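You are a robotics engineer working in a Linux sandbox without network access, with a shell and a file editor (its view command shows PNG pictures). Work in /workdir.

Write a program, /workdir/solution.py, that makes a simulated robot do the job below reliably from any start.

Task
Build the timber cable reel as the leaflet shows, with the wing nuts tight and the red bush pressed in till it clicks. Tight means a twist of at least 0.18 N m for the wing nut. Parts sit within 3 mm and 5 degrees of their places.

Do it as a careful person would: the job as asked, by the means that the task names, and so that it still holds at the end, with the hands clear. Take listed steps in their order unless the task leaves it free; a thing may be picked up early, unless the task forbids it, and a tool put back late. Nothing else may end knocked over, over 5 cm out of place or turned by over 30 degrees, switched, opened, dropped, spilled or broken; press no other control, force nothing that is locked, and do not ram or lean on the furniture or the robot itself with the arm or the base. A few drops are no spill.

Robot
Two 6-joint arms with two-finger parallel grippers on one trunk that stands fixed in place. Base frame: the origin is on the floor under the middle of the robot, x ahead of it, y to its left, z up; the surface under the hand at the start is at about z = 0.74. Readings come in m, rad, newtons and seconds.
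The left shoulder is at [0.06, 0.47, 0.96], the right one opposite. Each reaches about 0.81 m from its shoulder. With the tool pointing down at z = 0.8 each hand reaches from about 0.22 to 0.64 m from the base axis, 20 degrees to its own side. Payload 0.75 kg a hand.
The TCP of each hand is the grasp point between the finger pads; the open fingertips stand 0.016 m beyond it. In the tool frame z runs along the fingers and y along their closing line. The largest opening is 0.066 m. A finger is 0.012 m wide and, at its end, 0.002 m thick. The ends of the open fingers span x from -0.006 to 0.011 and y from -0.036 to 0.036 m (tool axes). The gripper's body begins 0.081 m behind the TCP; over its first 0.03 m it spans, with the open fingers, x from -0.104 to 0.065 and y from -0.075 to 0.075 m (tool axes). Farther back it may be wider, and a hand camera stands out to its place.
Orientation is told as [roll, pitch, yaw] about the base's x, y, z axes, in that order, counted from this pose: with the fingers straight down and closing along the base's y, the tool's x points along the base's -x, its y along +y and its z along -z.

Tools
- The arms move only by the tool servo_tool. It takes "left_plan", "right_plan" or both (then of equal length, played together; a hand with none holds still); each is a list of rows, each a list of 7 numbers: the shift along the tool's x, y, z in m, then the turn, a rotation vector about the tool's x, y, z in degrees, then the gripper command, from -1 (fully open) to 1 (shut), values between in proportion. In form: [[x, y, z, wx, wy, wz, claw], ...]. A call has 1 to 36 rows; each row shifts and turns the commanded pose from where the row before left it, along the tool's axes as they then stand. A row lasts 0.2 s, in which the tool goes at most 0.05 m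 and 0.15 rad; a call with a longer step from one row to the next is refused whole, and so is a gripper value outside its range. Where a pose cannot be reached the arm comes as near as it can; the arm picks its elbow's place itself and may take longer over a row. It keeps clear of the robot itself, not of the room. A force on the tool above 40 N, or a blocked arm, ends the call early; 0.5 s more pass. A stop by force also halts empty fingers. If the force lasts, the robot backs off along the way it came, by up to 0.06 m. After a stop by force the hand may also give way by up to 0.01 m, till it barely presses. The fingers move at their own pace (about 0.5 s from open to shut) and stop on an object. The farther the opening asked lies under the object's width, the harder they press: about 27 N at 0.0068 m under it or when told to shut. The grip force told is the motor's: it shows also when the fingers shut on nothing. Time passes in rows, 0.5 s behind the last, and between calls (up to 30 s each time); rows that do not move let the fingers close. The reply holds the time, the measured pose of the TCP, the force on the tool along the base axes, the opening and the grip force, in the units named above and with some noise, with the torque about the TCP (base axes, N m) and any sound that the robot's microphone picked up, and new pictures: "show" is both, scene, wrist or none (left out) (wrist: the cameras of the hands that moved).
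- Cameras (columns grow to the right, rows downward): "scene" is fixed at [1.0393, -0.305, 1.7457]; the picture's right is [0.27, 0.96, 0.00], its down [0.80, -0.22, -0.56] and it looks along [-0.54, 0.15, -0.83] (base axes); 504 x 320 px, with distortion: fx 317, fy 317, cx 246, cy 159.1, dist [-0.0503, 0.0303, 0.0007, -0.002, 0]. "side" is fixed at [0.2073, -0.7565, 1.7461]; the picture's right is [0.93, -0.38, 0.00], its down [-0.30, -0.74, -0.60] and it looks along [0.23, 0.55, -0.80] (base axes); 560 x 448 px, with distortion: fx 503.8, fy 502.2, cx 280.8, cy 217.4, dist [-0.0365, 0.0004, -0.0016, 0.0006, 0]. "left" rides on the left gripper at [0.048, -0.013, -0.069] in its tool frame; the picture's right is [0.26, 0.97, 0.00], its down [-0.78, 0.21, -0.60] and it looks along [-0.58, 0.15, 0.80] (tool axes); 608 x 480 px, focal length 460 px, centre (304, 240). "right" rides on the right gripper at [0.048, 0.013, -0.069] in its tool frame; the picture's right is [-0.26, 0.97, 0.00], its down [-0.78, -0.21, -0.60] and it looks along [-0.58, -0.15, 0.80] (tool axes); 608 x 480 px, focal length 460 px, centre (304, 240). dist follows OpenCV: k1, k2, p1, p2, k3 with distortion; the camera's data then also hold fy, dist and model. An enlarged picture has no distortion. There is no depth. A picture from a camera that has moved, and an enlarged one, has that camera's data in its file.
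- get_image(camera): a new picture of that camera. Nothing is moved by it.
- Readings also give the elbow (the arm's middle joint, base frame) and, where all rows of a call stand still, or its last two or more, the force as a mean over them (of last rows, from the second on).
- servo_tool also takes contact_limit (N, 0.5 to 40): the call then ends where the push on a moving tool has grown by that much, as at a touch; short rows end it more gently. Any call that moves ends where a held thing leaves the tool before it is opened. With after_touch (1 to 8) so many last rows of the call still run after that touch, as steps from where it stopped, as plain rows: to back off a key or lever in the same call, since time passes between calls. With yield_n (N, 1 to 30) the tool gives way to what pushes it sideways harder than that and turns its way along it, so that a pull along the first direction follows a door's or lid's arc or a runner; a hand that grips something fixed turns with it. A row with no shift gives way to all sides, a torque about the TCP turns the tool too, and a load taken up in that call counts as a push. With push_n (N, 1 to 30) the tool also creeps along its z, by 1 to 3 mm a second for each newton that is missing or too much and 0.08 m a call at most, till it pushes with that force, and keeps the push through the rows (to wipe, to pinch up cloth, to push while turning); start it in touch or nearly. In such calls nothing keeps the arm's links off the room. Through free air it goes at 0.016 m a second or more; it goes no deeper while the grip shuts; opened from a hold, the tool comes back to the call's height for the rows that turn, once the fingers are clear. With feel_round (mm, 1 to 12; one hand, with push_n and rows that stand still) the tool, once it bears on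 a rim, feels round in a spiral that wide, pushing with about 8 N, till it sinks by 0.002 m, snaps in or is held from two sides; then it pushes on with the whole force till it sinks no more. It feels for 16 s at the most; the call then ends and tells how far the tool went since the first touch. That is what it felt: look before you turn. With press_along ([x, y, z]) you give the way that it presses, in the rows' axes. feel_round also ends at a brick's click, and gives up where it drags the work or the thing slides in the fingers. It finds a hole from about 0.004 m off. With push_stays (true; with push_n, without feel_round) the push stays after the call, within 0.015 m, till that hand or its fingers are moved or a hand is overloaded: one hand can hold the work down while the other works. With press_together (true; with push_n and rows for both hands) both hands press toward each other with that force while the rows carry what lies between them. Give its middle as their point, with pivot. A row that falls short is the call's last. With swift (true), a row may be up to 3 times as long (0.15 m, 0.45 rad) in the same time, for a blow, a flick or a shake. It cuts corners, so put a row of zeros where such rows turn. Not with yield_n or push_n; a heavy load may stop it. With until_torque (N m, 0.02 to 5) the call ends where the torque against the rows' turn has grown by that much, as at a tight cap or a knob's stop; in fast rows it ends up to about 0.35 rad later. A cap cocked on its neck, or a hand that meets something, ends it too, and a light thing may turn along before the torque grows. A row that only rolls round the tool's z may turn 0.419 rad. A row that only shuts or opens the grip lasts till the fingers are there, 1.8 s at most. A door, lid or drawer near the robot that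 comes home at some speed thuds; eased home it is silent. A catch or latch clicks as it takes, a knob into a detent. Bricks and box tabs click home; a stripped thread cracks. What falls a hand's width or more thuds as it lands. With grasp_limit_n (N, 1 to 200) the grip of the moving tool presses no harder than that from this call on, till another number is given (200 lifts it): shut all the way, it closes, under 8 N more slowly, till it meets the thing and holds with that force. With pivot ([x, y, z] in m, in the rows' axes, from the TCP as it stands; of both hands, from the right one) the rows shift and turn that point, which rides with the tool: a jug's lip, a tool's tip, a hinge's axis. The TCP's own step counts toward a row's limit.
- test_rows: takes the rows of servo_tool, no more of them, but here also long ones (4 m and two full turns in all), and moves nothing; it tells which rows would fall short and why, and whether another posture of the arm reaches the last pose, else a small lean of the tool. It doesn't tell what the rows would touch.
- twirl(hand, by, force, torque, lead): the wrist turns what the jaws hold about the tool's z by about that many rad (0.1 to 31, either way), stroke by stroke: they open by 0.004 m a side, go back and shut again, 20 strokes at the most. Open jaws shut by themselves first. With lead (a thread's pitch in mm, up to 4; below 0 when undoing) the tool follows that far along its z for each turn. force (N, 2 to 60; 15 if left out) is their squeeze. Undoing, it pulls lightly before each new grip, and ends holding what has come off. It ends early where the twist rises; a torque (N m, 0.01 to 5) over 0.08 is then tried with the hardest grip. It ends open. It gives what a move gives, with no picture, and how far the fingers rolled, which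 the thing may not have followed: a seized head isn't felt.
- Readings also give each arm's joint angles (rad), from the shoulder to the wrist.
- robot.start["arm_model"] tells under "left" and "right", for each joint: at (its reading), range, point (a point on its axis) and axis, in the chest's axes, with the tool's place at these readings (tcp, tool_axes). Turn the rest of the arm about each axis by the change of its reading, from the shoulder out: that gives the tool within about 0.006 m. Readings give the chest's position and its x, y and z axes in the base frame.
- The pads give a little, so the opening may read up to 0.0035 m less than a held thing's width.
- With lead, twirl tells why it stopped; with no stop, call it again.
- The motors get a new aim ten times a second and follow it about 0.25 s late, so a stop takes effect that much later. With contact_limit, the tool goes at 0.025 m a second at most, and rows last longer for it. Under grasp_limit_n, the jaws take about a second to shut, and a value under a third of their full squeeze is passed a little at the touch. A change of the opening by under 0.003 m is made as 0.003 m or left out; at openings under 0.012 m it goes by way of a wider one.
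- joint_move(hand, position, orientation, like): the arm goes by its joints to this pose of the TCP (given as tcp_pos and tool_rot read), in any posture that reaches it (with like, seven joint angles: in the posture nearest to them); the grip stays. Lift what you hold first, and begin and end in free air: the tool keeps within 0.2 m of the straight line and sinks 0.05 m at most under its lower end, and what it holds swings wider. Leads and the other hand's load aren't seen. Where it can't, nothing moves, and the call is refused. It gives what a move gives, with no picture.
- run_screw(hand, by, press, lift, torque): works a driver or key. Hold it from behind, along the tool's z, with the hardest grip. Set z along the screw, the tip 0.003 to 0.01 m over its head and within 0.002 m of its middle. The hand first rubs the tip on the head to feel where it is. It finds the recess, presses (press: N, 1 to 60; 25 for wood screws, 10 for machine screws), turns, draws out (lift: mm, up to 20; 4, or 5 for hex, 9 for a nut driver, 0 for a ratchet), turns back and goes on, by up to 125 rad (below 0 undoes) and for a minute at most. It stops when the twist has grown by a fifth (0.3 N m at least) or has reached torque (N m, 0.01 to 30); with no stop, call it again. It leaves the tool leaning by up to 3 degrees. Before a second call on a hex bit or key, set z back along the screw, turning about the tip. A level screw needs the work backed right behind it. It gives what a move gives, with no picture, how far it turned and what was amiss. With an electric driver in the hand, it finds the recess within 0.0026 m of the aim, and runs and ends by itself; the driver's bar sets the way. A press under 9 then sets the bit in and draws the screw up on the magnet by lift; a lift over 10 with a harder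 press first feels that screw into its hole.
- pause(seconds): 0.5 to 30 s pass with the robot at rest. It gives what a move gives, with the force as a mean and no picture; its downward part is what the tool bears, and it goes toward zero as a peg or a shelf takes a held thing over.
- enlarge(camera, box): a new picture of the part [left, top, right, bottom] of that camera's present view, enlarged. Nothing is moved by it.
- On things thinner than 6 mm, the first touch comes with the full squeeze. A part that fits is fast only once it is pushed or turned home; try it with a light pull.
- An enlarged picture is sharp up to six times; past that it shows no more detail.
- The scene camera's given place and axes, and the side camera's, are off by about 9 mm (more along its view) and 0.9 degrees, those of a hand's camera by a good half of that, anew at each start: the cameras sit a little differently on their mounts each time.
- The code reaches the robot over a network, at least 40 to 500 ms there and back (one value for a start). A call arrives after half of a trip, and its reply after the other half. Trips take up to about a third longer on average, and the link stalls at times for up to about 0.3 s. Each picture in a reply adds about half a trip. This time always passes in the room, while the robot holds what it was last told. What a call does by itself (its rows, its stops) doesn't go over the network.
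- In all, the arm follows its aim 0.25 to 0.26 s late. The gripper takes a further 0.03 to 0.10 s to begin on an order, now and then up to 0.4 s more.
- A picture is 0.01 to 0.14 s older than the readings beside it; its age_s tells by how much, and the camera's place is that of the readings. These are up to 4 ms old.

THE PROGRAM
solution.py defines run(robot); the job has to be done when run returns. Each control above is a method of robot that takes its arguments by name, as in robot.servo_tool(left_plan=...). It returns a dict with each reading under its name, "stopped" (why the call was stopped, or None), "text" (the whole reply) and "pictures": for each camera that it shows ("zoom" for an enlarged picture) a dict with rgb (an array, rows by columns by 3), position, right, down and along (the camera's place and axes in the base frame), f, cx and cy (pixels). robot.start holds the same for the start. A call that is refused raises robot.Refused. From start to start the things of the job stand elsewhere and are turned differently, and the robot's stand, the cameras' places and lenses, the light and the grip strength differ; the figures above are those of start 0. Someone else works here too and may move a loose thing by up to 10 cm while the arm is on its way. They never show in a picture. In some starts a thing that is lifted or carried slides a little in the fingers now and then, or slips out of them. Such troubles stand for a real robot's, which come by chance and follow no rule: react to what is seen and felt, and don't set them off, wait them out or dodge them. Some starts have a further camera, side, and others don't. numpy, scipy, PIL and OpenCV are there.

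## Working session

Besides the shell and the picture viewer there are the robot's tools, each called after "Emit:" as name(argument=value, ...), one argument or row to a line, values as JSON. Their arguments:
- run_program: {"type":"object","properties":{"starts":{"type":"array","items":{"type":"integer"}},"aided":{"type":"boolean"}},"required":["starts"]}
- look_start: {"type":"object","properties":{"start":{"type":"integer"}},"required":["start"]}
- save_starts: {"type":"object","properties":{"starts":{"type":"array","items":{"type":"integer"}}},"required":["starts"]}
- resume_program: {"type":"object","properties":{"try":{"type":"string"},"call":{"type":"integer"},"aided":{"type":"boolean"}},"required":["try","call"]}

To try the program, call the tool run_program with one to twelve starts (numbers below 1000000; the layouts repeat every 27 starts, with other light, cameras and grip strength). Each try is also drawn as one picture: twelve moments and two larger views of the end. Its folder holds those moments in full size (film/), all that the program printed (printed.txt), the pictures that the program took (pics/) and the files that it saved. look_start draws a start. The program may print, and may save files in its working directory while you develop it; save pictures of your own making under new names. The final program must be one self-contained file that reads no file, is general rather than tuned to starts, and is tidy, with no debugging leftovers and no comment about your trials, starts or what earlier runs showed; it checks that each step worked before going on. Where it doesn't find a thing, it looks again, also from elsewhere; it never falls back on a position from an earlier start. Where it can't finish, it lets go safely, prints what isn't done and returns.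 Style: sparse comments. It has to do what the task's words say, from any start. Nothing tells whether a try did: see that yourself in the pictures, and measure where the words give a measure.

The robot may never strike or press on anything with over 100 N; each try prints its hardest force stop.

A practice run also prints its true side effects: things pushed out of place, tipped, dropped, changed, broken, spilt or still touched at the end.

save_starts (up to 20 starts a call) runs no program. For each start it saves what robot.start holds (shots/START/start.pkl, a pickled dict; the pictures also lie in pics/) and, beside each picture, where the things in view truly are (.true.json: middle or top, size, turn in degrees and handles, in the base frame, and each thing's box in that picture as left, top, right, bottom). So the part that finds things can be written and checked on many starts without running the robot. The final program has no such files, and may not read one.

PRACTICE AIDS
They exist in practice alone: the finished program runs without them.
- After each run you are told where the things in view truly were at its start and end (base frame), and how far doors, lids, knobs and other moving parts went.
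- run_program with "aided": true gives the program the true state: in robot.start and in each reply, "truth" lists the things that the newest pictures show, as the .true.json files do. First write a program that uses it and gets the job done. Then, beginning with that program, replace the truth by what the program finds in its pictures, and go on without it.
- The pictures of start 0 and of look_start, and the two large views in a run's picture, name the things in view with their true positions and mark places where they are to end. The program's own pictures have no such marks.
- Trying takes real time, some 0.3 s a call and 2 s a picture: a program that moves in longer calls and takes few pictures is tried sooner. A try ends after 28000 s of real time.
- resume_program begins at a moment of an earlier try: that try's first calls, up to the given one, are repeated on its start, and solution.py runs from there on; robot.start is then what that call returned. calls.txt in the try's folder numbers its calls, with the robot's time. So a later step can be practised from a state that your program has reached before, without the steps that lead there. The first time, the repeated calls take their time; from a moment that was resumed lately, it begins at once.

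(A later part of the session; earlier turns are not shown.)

Emit:
run_program(
  starts=[45,46,47,48,49,50,51,52,53],
  aided=true,
)

```text
start 45: the program ran to its end; ended at 118 s after 34 calls; force stops 0; side effects: none; picture: runs/026_start45/film.png
truly, at the start (base frame, m): lower flange middle [0.438, -0.192, 0.803], turned -88.0 degrees; spindle tube middle [0.542, -0.354, 0.797], turned -87.0 degrees; upper flange middle [0.379, -0.623, 0.756], turned -23.0 degrees; stave middle [0.435, 0.007, 0.796], turned -90.0 degrees; stave middle [0.435, 0.059, 0.796], turned -90.0 degrees; stave middle [0.435, 0.111, 0.796], turned -90.0 degrees; stave middle [0.435, 0.163, 0.796], turned -90.0 degrees; stave middle [0.53, 0.007, 0.796], turned -90.0 degrees; stave middle [0.53, 0.059, 0.796], turned -90.0 degrees; stave middle [0.53, 0.111, 0.796], turned -90.0 degrees; stave middle [0.53, 0.163, 0.796], turned -90.0 degrees; thick washer middle [0.275, -0.005, 0.758], turned -90.0 degrees; thick washer middle [0.275, 0.055, 0.758], turned -90.0 degrees; thick washer middle [0.275, 0.115, 0.758], turned -90.0 degrees; thick washer middle [0.275, 0.175, 0.758], turned -90.0 degrees; wing nut middle [0.263, -0.077, 0.748], turned -54.0 degrees
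truly, at the end (base frame, m): lower flange middle [0.438, -0.192, 0.803], turned -88.0 degrees; spindle tube middle [0.542, -0.354, 0.797], turned -87.0 degrees; upper flange middle [0.379, -0.623, 0.756], turned -23.0 degrees; stave middle [0.435, 0.007, 0.796], turned -90.0 degrees; stave middle [0.435, 0.059, 0.796], turned -90.0 degrees; stave middle [0.435, 0.111, 0.796], turned -90.0 degrees; stave middle [0.435, 0.163, 0.796], turned -90.0 degrees; stave middle [0.53, 0.007, 0.796], turned -90.0 degrees; stave middle [0.53, 0.059, 0.796], turned -90.0 degrees; stave middle [0.53, 0.111, 0.796], turned -90.0 degrees; stave middle [0.53, 0.163, 0.796], turned -90.0 degrees; thick washer middle [0.275, -0.005, 0.758], turned -90.0 degrees; thick washer middle [0.275, 0.055, 0.758], turned -90.0 degrees; thick washer middle [0.275, 0.115, 0.758], turned -90.0 degrees; thick washer middle [0.275, 0.175, 0.758], turned -90.0 degrees; wing nut middle [0.263, -0.077, 0.748], turned -54.0 degrees
[]
built 0 calls 34 pics 35 cpu 29 clock 117.5

start 46: the program ran to its end; ended at 108 s after 34 calls; force stops 0; side effects: none; picture: runs/026_start46/film.png
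truly, at the start (base frame, m): lower flange middle [0.43, -0.15, 0.803], turned -90.0 degrees; spindle tube middle [0.559, -0.314, 0.797], turned -73.0 degrees; upper flange middle [0.407, -0.557, 0.756], turned -163.0 degrees; stave middle [0.435, 0.057, 0.796], turned -90.0 degrees; stave middle [0.435, 0.109, 0.796], turned -90.0 degrees; stave middle [0.435, 0.161, 0.796], turned -90.0 degrees; stave middle [0.435, 0.213, 0.796], turned -90.0 degrees; stave middle [0.53, 0.057, 0.796], turned -90.0 degrees; stave middle [0.53, 0.109, 0.796], turned -90.0 degrees; stave middle [0.53, 0.161, 0.796], turned -90.0 degrees; stave middle [0.53, 0.213, 0.796], turned -90.0 degrees; thick washer middle [0.275, 0.045, 0.758], turned -90.0 degrees; thick washer middle [0.275, 0.105, 0.758], turned -90.0 degrees; thick washer middle [0.275, 0.165, 0.758], turned -90.0 degrees; thick washer middle [0.275, 0.225, 0.758], turned -90.0 degrees; wing nut middle [0.326, 0.107, 0.756], turned 10.0 degrees
truly, at the end (base frame, m): lower flange middle [0.43, -0.15, 0.803], turned -90.0 degrees; spindle tube middle [0.559, -0.314, 0.797], turned -73.0 degrees; upper flange middle [0.407, -0.557, 0.756], turned -163.0 degrees; stave middle [0.435, 0.057, 0.796], turned -90.0 degrees; stave middle [0.435, 0.109, 0.796], turned -90.0 degrees; stave middle [0.435, 0.161, 0.796], turned -90.0 degrees; stave middle [0.435, 0.213, 0.796], turned -90.0 degrees; stave middle [0.53, 0.057, 0.796], turned -90.0 degrees; stave middle [0.53, 0.109, 0.796], turned -90.0 degrees; stave middle [0.53, 0.161, 0.796], turned -90.0 degrees; stave middle [0.53, 0.213, 0.796], turned -90.0 degrees; thick washer middle [0.275, 0.045, 0.758], turned -90.0 degrees; thick washer middle [0.275, 0.105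, 0.758], turned -90.0 degrees; thick washer middle [0.275, 0.165, 0.758], turned -90.0 degrees; thick washer middle [0.275, 0.225, 0.758], turned -90.0 degrees; wing nut middle [0.326, 0.107, 0.756], turned 10.0 degrees
[]
built 0 calls 34 pics 35 cpu 29 clock 107.6

start 47: the program ran to its end; ended at 175 s after 48 calls; force stops 0; side effects: none; picture: runs/026_start47/film.png
truly, at the start (base frame, m): lower flange middle [0.316, -0.107, 0.803], turned -8.0 degrees; spindle tube middle [0.499, -0.197, 0.797], turned -65.0 degrees; upper flange middle [0.401, -0.438, 0.756], turned -100.0 degrees; stave middle [0.385, 0.107, 0.796], turned -90.0 degrees; stave middle [0.385, 0.159, 0.796], turned -90.0 degrees; stave middle [0.385, 0.211, 0.796], turned -90.0 degrees; stave middle [0.385, 0.263, 0.796], turned -90.0 degrees; stave middle [0.48, 0.107, 0.796], turned -90.0 degrees; stave middle [0.48, 0.159, 0.796], turned -90.0 degrees; stave middle [0.48, 0.211, 0.796], turned -90.0 degrees; stave middle [0.48, 0.263, 0.796], turned -90.0 degrees; thick washer middle [0.225, 0.095, 0.758], turned -90.0 degrees; thick washer middle [0.225, 0.155, 0.758], turned -90.0 degrees; thick washer middle [0.225, 0.215, 0.758], turned -90.0 degrees; thick washer middle [0.225, 0.275, 0.758], turned -90.0 degrees; wing nut middle [0.588, 0.158, 0.748], turned -103.0 degrees
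truly, at the end (base frame, m): lower flange middle [0.316, -0.107, 0.803], turned -8.0 degrees; spindle tube middle [0.499, -0.197, 0.797], turned -65.0 degrees; upper flange middle [0.401, -0.438, 0.756], turned -100.0 degrees; stave middle [0.385, 0.107, 0.796], turned -90.0 degrees; stave middle [0.385, 0.159, 0.796], turned -90.0 degrees; stave middle [0.385, 0.211, 0.796], turned -90.0 degrees; stave middle [0.385, 0.263, 0.796], turned -90.0 degrees; stave middle [0.48, 0.107, 0.796], turned -90.0 degrees; stave middle [0.48, 0.159, 0.796], turned -90.0 degrees; stave middle [0.48, 0.211, 0.796], turned -90.0 degrees; stave middle [0.48, 0.263, 0.796], turned -90.0 degrees; thick washer middle [0.225, 0.095, 0.758], turned -90.0 degrees; thick washer middle [0.225, 0.155, 0.758], turned -90.0 degrees; thick washer middle [0.225, 0.215, 0.758], turned -90.0 degrees; thick washer middle [0.225, 0.275, 0.758], turned -90.0 degrees; wing nut middle [0.588, 0.158, 0.748], turned -103.0 degrees
[]
built 0 calls 48 pics 47 cpu 45 clock 174.5

start 48: the program ran to its end; ended at 120 s after 34 calls; force stops 0; side effects: none; picture: runs/026_start48/film.png
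truly, at the start (base frame, m): lower flange middle [0.455, -0.198, 0.803], turned -94.0 degrees; spindle tube middle [0.57, -0.378, 0.797], turned -89.0 degrees; upper flange middle [0.407, -0.524, 0.756], turned -84.0 degrees; stave middle [0.435, 0.007, 0.796], turned -90.0 degrees; stave middle [0.435, 0.059, 0.796], turned -90.0 degrees; stave middle [0.435, 0.111, 0.796], turned -90.0 degrees; stave middle [0.435, 0.163, 0.796], turned -90.0 degrees; stave middle [0.53, 0.007, 0.796], turned -90.0 degrees; stave middle [0.53, 0.059, 0.796], turned -90.0 degrees; stave middle [0.53, 0.111, 0.796], turned -90.0 degrees; stave middle [0.53, 0.163, 0.796], turned -90.0 degrees; thick washer middle [0.275, -0.005, 0.758], turned -90.0 degrees; thick washer middle [0.275, 0.055, 0.758], turned -90.0 degrees; thick washer middle [0.275, 0.115, 0.758], turned -90.0 degrees; thick washer middle [0.275, 0.175, 0.758], turned -90.0 degrees; wing nut middle [0.335, 0.122, 0.756], turned -58.0 degrees
truly, at the end (base frame, m): lower flange middle [0.455, -0.198, 0.803], turned -94.0 degrees; spindle tube middle [0.57, -0.378, 0.797], turned -89.0 degrees; upper flange middle [0.407, -0.524, 0.756], turned -84.0 degrees; stave middle [0.435, 0.007, 0.796], turned -90.0 degrees; stave middle [0.435, 0.059, 0.796], turned -90.0 degrees; stave middle [0.435, 0.111, 0.796], turned -90.0 degrees; stave middle [0.435, 0.163, 0.796], turned -90.0 degrees; stave middle [0.53, 0.007, 0.796], turned -90.0 degrees; stave middle [0.53, 0.059, 0.796], turned -90.0 degrees; stave middle [0.53, 0.111, 0.796], turned -90.0 degrees; stave middle [0.53, 0.163, 0.796], turned -90.0 degrees; thick washer middle [0.275, -0.005, 0.758], turned -90.0 degrees; thick washer middle [0.275,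 0.055, 0.758], turned -90.0 degrees; thick washer middle [0.275, 0.115, 0.758], turned -90.0 degrees; thick washer middle [0.275, 0.175, 0.758], turned -90.0 degrees; wing nut middle [0.335, 0.122, 0.756], turned -58.0 degrees
[]
built 0 calls 34 pics 35 cpu 29 clock 119.9

start 49: the program ran to its end; ended at 353 s after 103 calls; force stops 0; side effects: none; picture: runs/026_start49/film.png
truly, at the start (base frame, m): lower flange middle [0.496, -0.094, 0.803], turned 96.0 degrees; spindle tube middle [0.611, -0.276, 0.797], turned -66.0 degrees; upper flange middle [0.403, -0.486, 0.756], turned 87.0 degrees; stave middle [0.485, 0.107, 0.796], turned -90.0 degrees; stave middle [0.485, 0.159, 0.796], turned -90.0 degrees; stave middle [0.485, 0.211, 0.796], turned -90.0 degrees; stave middle [0.485, 0.263, 0.796], turned -90.0 degrees; stave middle [0.58, 0.107, 0.796], turned -90.0 degrees; stave middle [0.58, 0.159, 0.796], turned -90.0 degrees; stave middle [0.58, 0.211, 0.796], turned -90.0 degrees; stave middle [0.58, 0.263, 0.796], turned -90.0 degrees; thick washer middle [0.325, 0.095, 0.758], turned -90.0 degrees; thick washer middle [0.325, 0.155, 0.758], turned -90.0 degrees; thick washer middle [0.325, 0.215, 0.758], turned -90.0 degrees; thick washer middle [0.325, 0.275, 0.758], turned -90.0 degrees; wing nut middle [0.504, 0.384, 0.748], turned 53.0 degrees
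truly, at the end (base frame, m): lower flange middle [0.496, -0.094, 0.803], turned 96.0 degrees; spindle tube middle [0.611, -0.276, 0.797], turned -66.0 degrees; upper flange middle [0.403, -0.486, 0.756], turned 87.0 degrees; stave middle [0.485, 0.107, 0.796], turned -90.0 degrees; stave middle [0.485, 0.159, 0.796], turned -90.0 degrees; stave middle [0.485, 0.211, 0.796], turned -90.0 degrees; stave middle [0.485, 0.263, 0.796], turned -90.0 degrees; stave middle [0.58, 0.107, 0.796], turned -90.0 degrees; stave middle [0.58, 0.159, 0.796], turned -90.0 degrees; stave middle [0.58, 0.211, 0.796], turned -90.0 degrees; stave middle [0.58, 0.263, 0.796], turned -90.0 degrees; thick washer middle [0.325, 0.095, 0.758], turned -90.0 degrees; thick washer middle [0.325, 0.155, 0.758], turned -90.0 degrees; thick washer middle [0.325, 0.215, 0.758], turned -90.0 degrees; thick washer middle [0.325, 0.275, 0.758], turned -90.0 degrees; wing nut middle [0.504, 0.384, 0.748], turned 53.0 degrees
[]
built 0 calls 103 pics 97 cpu 56 clock 353.4

start 50: the program ran to its end; ended at 114 s after 35 calls; force stops 0; side effects: none; picture: runs/026_start50/film.png
truly, at the start (base frame, m): lower flange middle [0.417, -0.102, 0.803], turned -92.0 degrees; spindle tube middle [0.579, -0.219, 0.797], turned -90.0 degrees; upper flange middle [0.4, -0.438, 0.756], turned -80.0 degrees; stave middle [0.435, 0.107, 0.796], turned -90.0 degrees; stave middle [0.435, 0.159, 0.796], turned -90.0 degrees; stave middle [0.435, 0.211, 0.796], turned -90.0 degrees; stave middle [0.435, 0.263, 0.796], turned -90.0 degrees; stave middle [0.53, 0.107, 0.796], turned -90.0 degrees; stave middle [0.53, 0.159, 0.796], turned -90.0 degrees; stave middle [0.53, 0.211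, 0.796], turned -90.0 degrees; stave middle [0.53, 0.263, 0.796], turned -90.0 degrees; thick washer middle [0.275, 0.095, 0.758], turned -90.0 degrees; thick washer middle [0.275, 0.155, 0.758], turned -90.0 degrees; thick washer middle [0.275, 0.215, 0.758], turned -90.0 degrees; thick washer middle [0.275, 0.275, 0.758], turned -90.0 degrees; wing nut middle [0.703, 0.187, 0.748], turned 10.0 degrees
truly, at the end (base frame, m): lower flange middle [0.417, -0.102, 0.803], turned -92.0 degrees; spindle tube middle [0.579, -0.219, 0.797], turned -90.0 degrees; upper flange middle [0.4, -0.438, 0.756], turned -80.0 degrees; stave middle [0.435, 0.107, 0.796], turned -90.0 degrees; stave middle [0.435, 0.159, 0.796], turned -90.0 degrees; stave middle [0.435, 0.211, 0.796], turned -90.0 degrees; stave middle [0.435, 0.263, 0.796], turned -90.0 degrees; stave middle [0.53, 0.107, 0.796], turned -90.0 degrees; stave middle [0.53, 0.159, 0.796], turned -90.0 degrees; stave middle [0.53, 0.211, 0.796], turned -90.0 degrees; stave middle [0.53, 0.263, 0.796], turned -90.0 degrees; thick washer middle [0.275, 0.095, 0.758], turned -90.0 degrees; thick washer middle [0.275, 0.155, 0.758], turned -90.0 degrees; thick washer middle [0.275, 0.215, 0.758], turned -90.0 degrees; thick washer middle [0.275, 0.275, 0.758], turned -90.0 degrees; wing nut middle [0.703, 0.187, 0.748], turned 10.0 degrees
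[]
built 0 calls 35 pics 35 cpu 29 clock 114.2

start 51: the program ran to its end; ended at 112 s after 34 calls; force stops 0; side effects: none; picture: runs/026_start51/film.png
truly, at the start (base frame, m): lower flange middle [0.489, -0.077, 0.803], turned 79.0 degrees; spindle tube middle [0.596, -0.255, 0.797], turned -75.0 degrees; upper flange middle [0.435, -0.525, 0.756], turned -103.0 degrees; stave middle [0.485, 0.107, 0.796], turned -90.0 degrees; stave middle [0.485, 0.159, 0.796], turned -90.0 degrees; stave middle [0.485, 0.211, 0.796], turned -90.0 degrees; stave middle [0.485, 0.263, 0.796], turned -90.0 degrees; stave middle [0.58, 0.107, 0.796], turned -90.0 degrees; stave middle [0.58, 0.159, 0.796], turned -90.0 degrees; stave middle [0.58, 0.211, 0.796], turned -90.0 degrees; stave middle [0.58, 0.263, 0.796], turned -90.0 degrees; thick washer middle [0.325, 0.095, 0.758], turned -90.0 degrees; thick washer middle [0.325, 0.155, 0.758], turned -90.0 degrees; thick washer middle [0.325, 0.215, 0.758], turned -90.0 degrees; thick washer middle [0.325, 0.275, 0.758], turned -90.0 degrees; wing nut middle [0.414, 0.354, 0.748], turned -160.0 degrees
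truly, at the end (base frame, m): lower flange middle [0.489, -0.077, 0.803], turned 79.0 degrees; spindle tube middle [0.596, -0.255, 0.797], turned -75.0 degrees; upper flange middle [0.435, -0.525, 0.756], turned -103.0 degrees; stave middle [0.485, 0.107, 0.796], turned -90.0 degrees; stave middle [0.485, 0.159, 0.796], turned -90.0 degrees; stave middle [0.485, 0.211, 0.796], turned -90.0 degrees; stave middle [0.485, 0.263, 0.796], turned -90.0 degrees; stave middle [0.58, 0.107, 0.796], turned -90.0 degrees; stave middle [0.58, 0.159, 0.796], turned -90.0 degrees; stave middle [0.58, 0.211, 0.796], turned -90.0 degrees; stave middle [0.58, 0.263, 0.796], turned -90.0 degrees; thick washer middle [0.325, 0.095, 0.758], turned -90.0 degrees; thick washer middle [0.325, 0.155, 0.758], turned -90.0 degrees; thick washer middle [0.325, 0.215, 0.758], turned -90.0 degrees; thick washer middle [0.325, 0.275, 0.758], turned -90.0 degrees; wing nut middle [0.414, 0.354, 0.748], turned -160.0 degrees
[]
built 0 calls 34 pics 35 cpu 30 clock 111.4

start 52: the program ran to its end; ended at 106 s after 34 calls; force stops 0; side effects: none; picture: runs/026_start52/film.png
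truly, at the start (base frame, m): lower flange middle [0.505, 0.03, 0.803], turned -90.0 degrees; spindle tube middle [0.517, -0.128, 0.797], turned -77.0 degrees; upper flange middle [0.448, -0.378, 0.756], turned -26.0 degrees; stave middle [0.485, 0.207, 0.796], turned -90.0 degrees; stave middle [0.485, 0.259, 0.796], turned -90.0 degrees; stave middle [0.485, 0.311, 0.796], turned -90.0 degrees; stave middle [0.485, 0.363, 0.796], turned -90.0 degrees; stave middle [0.58, 0.207, 0.796], turned -90.0 degrees; stave middle [0.58, 0.259, 0.796], turned -90.0 degrees; stave middle [0.58, 0.311, 0.796], turned -90.0 degrees; stave middle [0.58, 0.363, 0.796], turned -90.0 degrees; thick washer middle [0.325, 0.195, 0.758], turned -90.0 degrees; thick washer middle [0.325, 0.255, 0.758], turned -90.0 degrees; thick washer middle [0.325, 0.315, 0.758], turned -90.0 degrees; thick washer middle [0.325, 0.375, 0.758], turned -90.0 degrees; wing nut middle [0.455, 0.454, 0.748], turned 59.0 degrees
truly, at the end (base frame, m): lower flange middle [0.505, 0.03, 0.803], turned -90.0 degrees; spindle tube middle [0.517, -0.128, 0.797], turned -77.0 degrees; upper flange middle [0.448, -0.378, 0.756], turned -26.0 degrees; stave middle [0.485, 0.207, 0.796], turned -90.0 degrees; stave middle [0.485, 0.259, 0.796], turned -90.0 degrees; stave middle [0.485, 0.311, 0.796], turned -90.0 degrees; stave middle [0.485, 0.363, 0.796], turned -90.0 degrees; stave middle [0.58, 0.207, 0.796], turned -90.0 degrees; stave middle [0.58, 0.259, 0.796], turned -90.0 degrees; stave middle [0.58, 0.311, 0.796], turned -90.0 degrees; stave middle [0.58, 0.363, 0.796], turned -90.0 degrees; thick washer middle [0.325, 0.195, 0.758], turned -90.0 degrees; thick washer middle [0.325, 0.255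, 0.758], turned -90.0 degrees; thick washer middle [0.325, 0.315, 0.758], turned -90.0 degrees; thick washer middle [0.325, 0.375, 0.758], turned -90.0 degrees; wing nut middle [0.455, 0.454, 0.748], turned 59.0 degrees
[]
built 0 calls 34 pics 35 cpu 30 clock 106.2

start 53: the program ran to its end; ended at 114 s after 34 calls; force stops 0; side effects: none; picture: runs/026_start53/film.png
truly, at the start (base frame, m): lower flange middle [0.516, -0.08, 0.803], turned -87.0 degrees; spindle tube middle [0.602, -0.294, 0.797], turned -106.0 degrees; upper flange middle [0.595, -0.504, 0.756], turned -175.0 degrees; stave middle [0.485, 0.107, 0.796], turned -90.0 degrees; stave middle [0.485, 0.159, 0.796], turned -90.0 degrees; stave middle [0.485, 0.211, 0.796], turned -90.0 degrees; stave middle [0.485, 0.263, 0.796], turned -90.0 degrees; stave middle [0.58, 0.107, 0.796], turned -90.0 degrees; stave middle [0.58, 0.159, 0.796], turned -90.0 degrees; stave middle [0.58, 0.211, 0.796], turned -90.0 degrees; stave middle [0.58, 0.263, 0.796], turned -90.0 degrees; thick washer middle [0.325, 0.095, 0.758], turned -90.0 degrees; thick washer middle [0.325, 0.155, 0.758], turned -90.0 degrees; thick washer middle [0.325, 0.215, 0.758], turned -90.0 degrees; thick washer middle [0.325, 0.275, 0.758], turned -90.0 degrees; wing nut middle [0.3, -0.055, 0.748], turned 39.0 degrees
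truly, at the end (base frame, m): lower flange middle [0.516, -0.08, 0.803], turned -87.0 degrees; spindle tube middle [0.602, -0.294, 0.797], turned -106.0 degrees; upper flange middle [0.595, -0.504, 0.756], turned -175.0 degrees; stave middle [0.485, 0.107, 0.796], turned -90.0 degrees; stave middle [0.485, 0.159, 0.796], turned -90.0 degrees; stave middle [0.485, 0.211, 0.796], turned -90.0 degrees; stave middle [0.485, 0.263, 0.796], turned -90.0 degrees; stave middle [0.58, 0.107, 0.796], turned -90.0 degrees; stave middle [0.58, 0.159, 0.796], turned -90.0 degrees; stave middle [0.58, 0.211, 0.796], turned -90.0 degrees; stave middle [0.58, 0.263, 0.796], turned -90.0 degrees; thick washer middle [0.325, 0.095, 0.758], turned -90.0 degrees; thick washer middle [0.325, 0.155, 0.758], turned -90.0 degrees; thick washer middle [0.325, 0.215, 0.758], turned -90.0 degrees; thick washer middle [0.325, 0.275, 0.758], turned -90.0 degrees; wing nut middle [0.3, -0.055, 0.748], turned 39.0 degrees
[]
built 0 calls 34 pics 35 cpu 29 clock 113.9
```

```bash
cd /workdir; ls; wc -l src/*.py; cat mk.sh; grep probe runs/025_start0/dbg.txt
```

```text
__pycache__
dev
mk.sh
mont.py
pics
runs
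shots
solution.py
src
start0
top.py
v
   119 src/a_math.py
   327 src/b_arm.py
   289 src/c_vision.py
   215 src/d_parts.py
   108 src/e_calib.py
   236 src/f_site.py
   300 src/g_hands.py
   228 src/h_survey.py
   414 src/i_job.py
    95 src/x_dev.py
    19 src/y_exp.py
  2350 total
#!/bin/sh
cd /workdir; cat src/[a-w]_*.py "$@" > solution.py; python3 -m py_compile solution.py
38 139 probe 0.0 0 0.76 right hand would fall short: row 11, 12, 13, 14, 15, 16, 17, 18, 19, 20, 21, 22, 23 (row 11: the arm would meet the robot's body; short by 0.005 m and 0.0 rad; no clear posture reaches the last pose from here)
39 139 probe 0.0 0 0.78 right hand would fall short: row 14, 15, 16, 17, 18, 19, 20, 21, 22, 23 (row 14: the arm would meet the robot's body; short by 0.006 m and 0.0 rad; no clear posture reaches the last pose from here)
40 139 probe 0.0 0 0.8 right hand would fall short: row 15, 16, 17, 18, 19, 20, 21, 22, 23 (row 15: the arm would meet the robot's body; short by 0.006 m and 0.0 rad; no clear posture reaches the last pose from here)
41 139 probe 0.0 0 0.82 right hand would fall short: row 16, 17, 18, 19, 20, 21, 22, 23 (row 16: the arm would meet the robot's body; short by 0.011 m and 0.0 rad; no clear posture reaches the last pose from here)
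42 139 probe 0.0 0 0.85 right hand would fall short: row 16, 17, 18, 19, 20, 21, 22, 23 (row 16: the arm would meet the robot's body; short by 0.006 m and 0.0 rad; no clear posture reaches the last pose from here)
43 139 probe 0.0 0 0.88 every row is in reach
44 139 probe 0.0 0 0.92 every row is in reach
45 139 probe 0.0 0 0.97 every row is in reach
46 139 probe 0.0 1.57 0.76 right hand would fall short: row 10, 11, 12, 13, 14, 15, 16, 17, 18, 19, 20, 21, 22, 23 (row 10: the arm would meet the robot's body; short by 0.011 m and 0.0 rad; no clear posture reaches the last pose from here)
47 139 probe 0.0 1.57 0.78 right hand would fall short: row 11, 12, 13, 14, 15, 16, 17, 18, 19, 20, 21, 22, 23 (row 11: the arm would meet the robot's body; short by 0.008 m and 0.0 rad; no clear posture reaches the last pose from here)
48 139 probe 0.0 1.57 0.8 right hand would fall short: row 11, 12, 13, 14, 15, 16, 17, 18, 19, 20, 21, 22, 23 (row 11: the arm would meet the robot's body; short by 0.004 m and 0.0 rad; no clear posture reaches the last pose from here)
49 139 probe 0.0 1.57 0.82 right hand would fall short: row 12, 13, 14, 15, 16, 17, 18, 19, 20, 21, 22, 23 (row 12: the arm would meet the robot's body; short by 0.005 m and 0.0 rad; no clear posture reaches the last pose from here)
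50 139 probe 0.0 1.57 0.85 right hand would fall short: row 14, 15, 16, 17, 18, 19, 20, 21, 22, 23 (row 14: the arm would meet the robot's body; short by 0.011 m and 0.0 rad; no clear posture reaches the last pose from here)
51 139 probe 0.0 1.57 0.88 every row is in reach
52 139 probe 0.0 1.57 0.92 every row is in reach
53 139 probe 0.0 1.57 0.97 every row is in reach
54 139 probe 0.0 2.9 0.76 right hand would fall short: row 13, 14, 15, 16, 17, 18, 19, 20, 21, 22, 23 (row 13: the arm would meet the robot's body; short by 0.008 m and 0.0 rad; no clear posture reaches the last pose from here)
55 139 probe 0.0 2.9 0.78 right hand would fall short: row 13, 14, 15, 16, 17, 18, 19, 20, 21, 22, 23 (row 13: the arm would meet the robot's body; short by 0.008 m and 0.0 rad; no clear posture reaches the last pose from here)
56 139 probe 0.0 2.9 0.8 right hand would fall short: row 14, 15, 16, 17, 18, 19, 20, 21, 22, 23 (row 14: the arm would meet the robot's body; short by 0.01 m and 0.0 rad; no clear posture reaches the last pose from here)
57 139 probe 0.0 2.9 0.82 right hand would fall short: row 15, 16, 17, 18, 19, 20, 21, 22, 23 (row 15: the arm would meet the robot's body; short by 0.01 m and 0.0 rad; no clear posture reaches the last pose from here)
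58 139 probe 0.0 2.9 0.85 right hand would fall short: row 16, 17, 18, 19, 20, 21, 22, 23 (row 16: the arm would meet the robot's body; short by 0.009 m and 0.0 rad; no clear posture reaches the last pose from here)
59 139 probe 0.0 2.9 0.88 every row is in reach
60 139 probe 0.0 2.9 0.92 every row is in reach
61 139 probe 0.0 2.9 0.97 every row is in reach
62 139 probe -0.12 0 0.76 right hand would fall short: row 11, 12, 13, 14, 15, 16, 17, 18, 19, 20, 21, 22, 23 (row 11: the arm would meet the robot's body; short by 0.005 m and 0.0 rad; no clear posture reaches the last pose from here)
63 139 probe -0.12 0 0.78 right hand would fall short: row 14, 15, 16, 17, 18, 19, 20, 21, 22, 23 (row 14: the arm would meet the robot's body; short by 0.005 m and 0.0 rad; no clear posture reaches the last pose from here)
64 139 probe -0.12 0 0.8 right hand would fall short: row 15, 16, 17, 18, 19, 20, 21, 22, 23 (row 15: the arm would meet the robot's body; short by 0.006 m and 0.0 rad; no clear posture reaches the last pose from here)
65 139 probe -0.12 0 0.82 right hand would fall short: row 16, 17, 18, 19, 20, 21, 22, 23 (row 16: the arm would meet the robot's body; short by 0.012 m and 0.0 rad; no clear posture reaches the last pose from here)
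66 139 probe -0.12 0 0.85 right hand would fall short: row 16, 17, 18, 19, 20, 21, 22, 23 (row 16: the arm would meet the robot's body; short by 0.006 m and 0.0 rad; no clear posture reaches the last pose from here)
67 139 probe -0.12 0 0.88 every row is in reach
68 139 probe -0.12 0 0.92 every row is in reach
69 139 probe -0.12 0 0.97 every row is in reach
70 139 probe -0.12 1.57 0.76 right hand would fall short: row 10, 11, 12, 13, 14, 15, 16, 17, 18, 19, 20, 21, 22, 23 (row 10: the arm would meet the robot's body; short by 0.012 m and 0.0 rad; no clear posture reaches the last pose from here)
71 139 probe -0.12 1.57 0.78 right hand would fall short: row 11, 12, 13, 14, 15, 16, 17, 18, 19, 20, 21, 22, 23 (row 11: the arm would meet the robot's body; short by 0.006 m and 0.0 rad; no clear posture reaches the last pose from here)
72 139 probe -0.12 1.57 0.8 right hand would fall short: row 11, 12, 13, 14, 15, 16, 17, 18, 19, 20, 21, 22, 23 (row 11: the arm would meet the robot's body; short by 0.004 m and 0.0 rad; no clear posture reaches the last pose from here)
73 139 probe -0.12 1.57 0.82 right hand would fall short: row 12, 13, 14, 15, 16, 17, 18, 19, 20, 21, 22, 23 (row 12: the arm would meet the robot's body; short by 0.005 m and 0.0 rad; no clear posture reaches the last pose from here)
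74 139 probe -0.12 1.57 0.85 right hand would fall short: row 14, 15, 16, 17, 18, 19, 20, 21, 22, 23 (row 14: the arm would meet the robot's body; short by 0.012 m and 0.0 rad; no clear posture reaches the last pose from here)
75 139 probe -0.12 1.57 0.88 every row is in reach
76 139 probe -0.12 1.57 0.92 every row is in reach
77 139 probe -0.12 1.57 0.97 every row is in reach
78 139 probe -0.12 2.9 0.76 right hand would fall short: row 13, 14, 15, 16, 17, 18, 19, 20, 21, 22, 23 (row 13: the arm would meet the robot's body; short by 0.008 m and 0.0 rad; no clear posture reaches the last pose from here)
79 139 probe -0.12 2.9 0.78 right hand would fall short: row 13, 14, 15, 16, 17, 18, 19, 20, 21, 22, 23 (row 13: the arm would meet the robot's body; short by 0.008 m and 0.0 rad; no clear posture reaches the last pose from here)
80 139 probe -0.12 2.9 0.8 right hand would fall short: row 14, 15, 16, 17, 18, 19, 20, 21, 22, 23 (row 14: the arm would meet the robot's body; short by 0.01 m and 0.0 rad; no clear posture reaches the last pose from here)
81 139 probe -0.12 2.9 0.82 right hand would fall short: row 15, 16, 17, 18, 19, 20, 21, 22, 23 (row 15: the arm would meet the robot's body; short by 0.01 m and 0.0 rad; no clear posture reaches the last pose from here)
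82 139 probe -0.12 2.9 0.85 right hand would fall short: row 16, 17, 18, 19, 20, 21, 22, 23 (row 16: the arm would meet the robot's body; short by 0.007 m and 0.0 rad; no clear posture reaches the last pose from here)
83 139 probe -0.12 2.9 0.88 every row is in reach
84 139 probe -0.12 2.9 0.92 every row is in reach
85 139 probe -0.12 2.9 0.97 every row is in reach
86 139 probe -0.3 0 0.76 right hand would fall short: row 11, 12, 13, 14, 15, 16, 17, 18, 19, 20, 21, 22, 23 (row 11: the arm would meet the robot's body; short by 0.004 m and 0.0 rad; no clear posture reaches the last pose from here)
87 139 probe -0.3 0 0.78 right hand would fall short: row 14, 15, 16, 17, 18, 19, 20, 21, 22, 23 (row 14: the arm would meet the robot's body; short by 0.005 m and 0.0 rad; no clear posture reaches the last pose from here)
88 139 probe -0.3 0 0.8 right hand would fall short: row 15, 16, 17, 18, 19, 20, 21, 22, 23 (row 15: the arm would meet the robot's body; short by 0.005 m and 0.0 rad; no clear posture reaches the last pose from here)
89 139 probe -0.3 0 0.82 right hand would fall short: row 16, 17, 18, 19, 20, 21, 22, 23 (row 16: the arm would meet the robot's body; short by 0.011 m and 0.0 rad; no clear posture reaches the last pose from here)
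90 139 probe -0.3 0 0.85 right hand would fall short: row 16, 17, 18, 19, 20, 21, 22, 23 (row 16: the arm would meet the robot's body; short by 0.006 m and 0.0 rad; no clear posture reaches the last pose from here)
91 139 probe -0.3 0 0.88 every row is in reach
92 139 probe -0.3 0 0.92 every row is in reach
93 139 probe -0.3 0 0.97 every row is in reach
94 139 probe -0.7 0 0.76 every row is in reach
95 139 probe -0.7 0 0.78 every row is in reach
96 139 probe -0.7 0 0.8 every row is in reach
97 139 probe -0.7 0 0.82 every row is in reach
98 139 probe -0.7 0 0.85 every row is in reach
99 139 probe -0.7 0 0.88 every row is in reach
100 139 probe -0.7 0 0.92 every row is in reach
101 139 probe -0.7 0 0.97 every row is in reach
```

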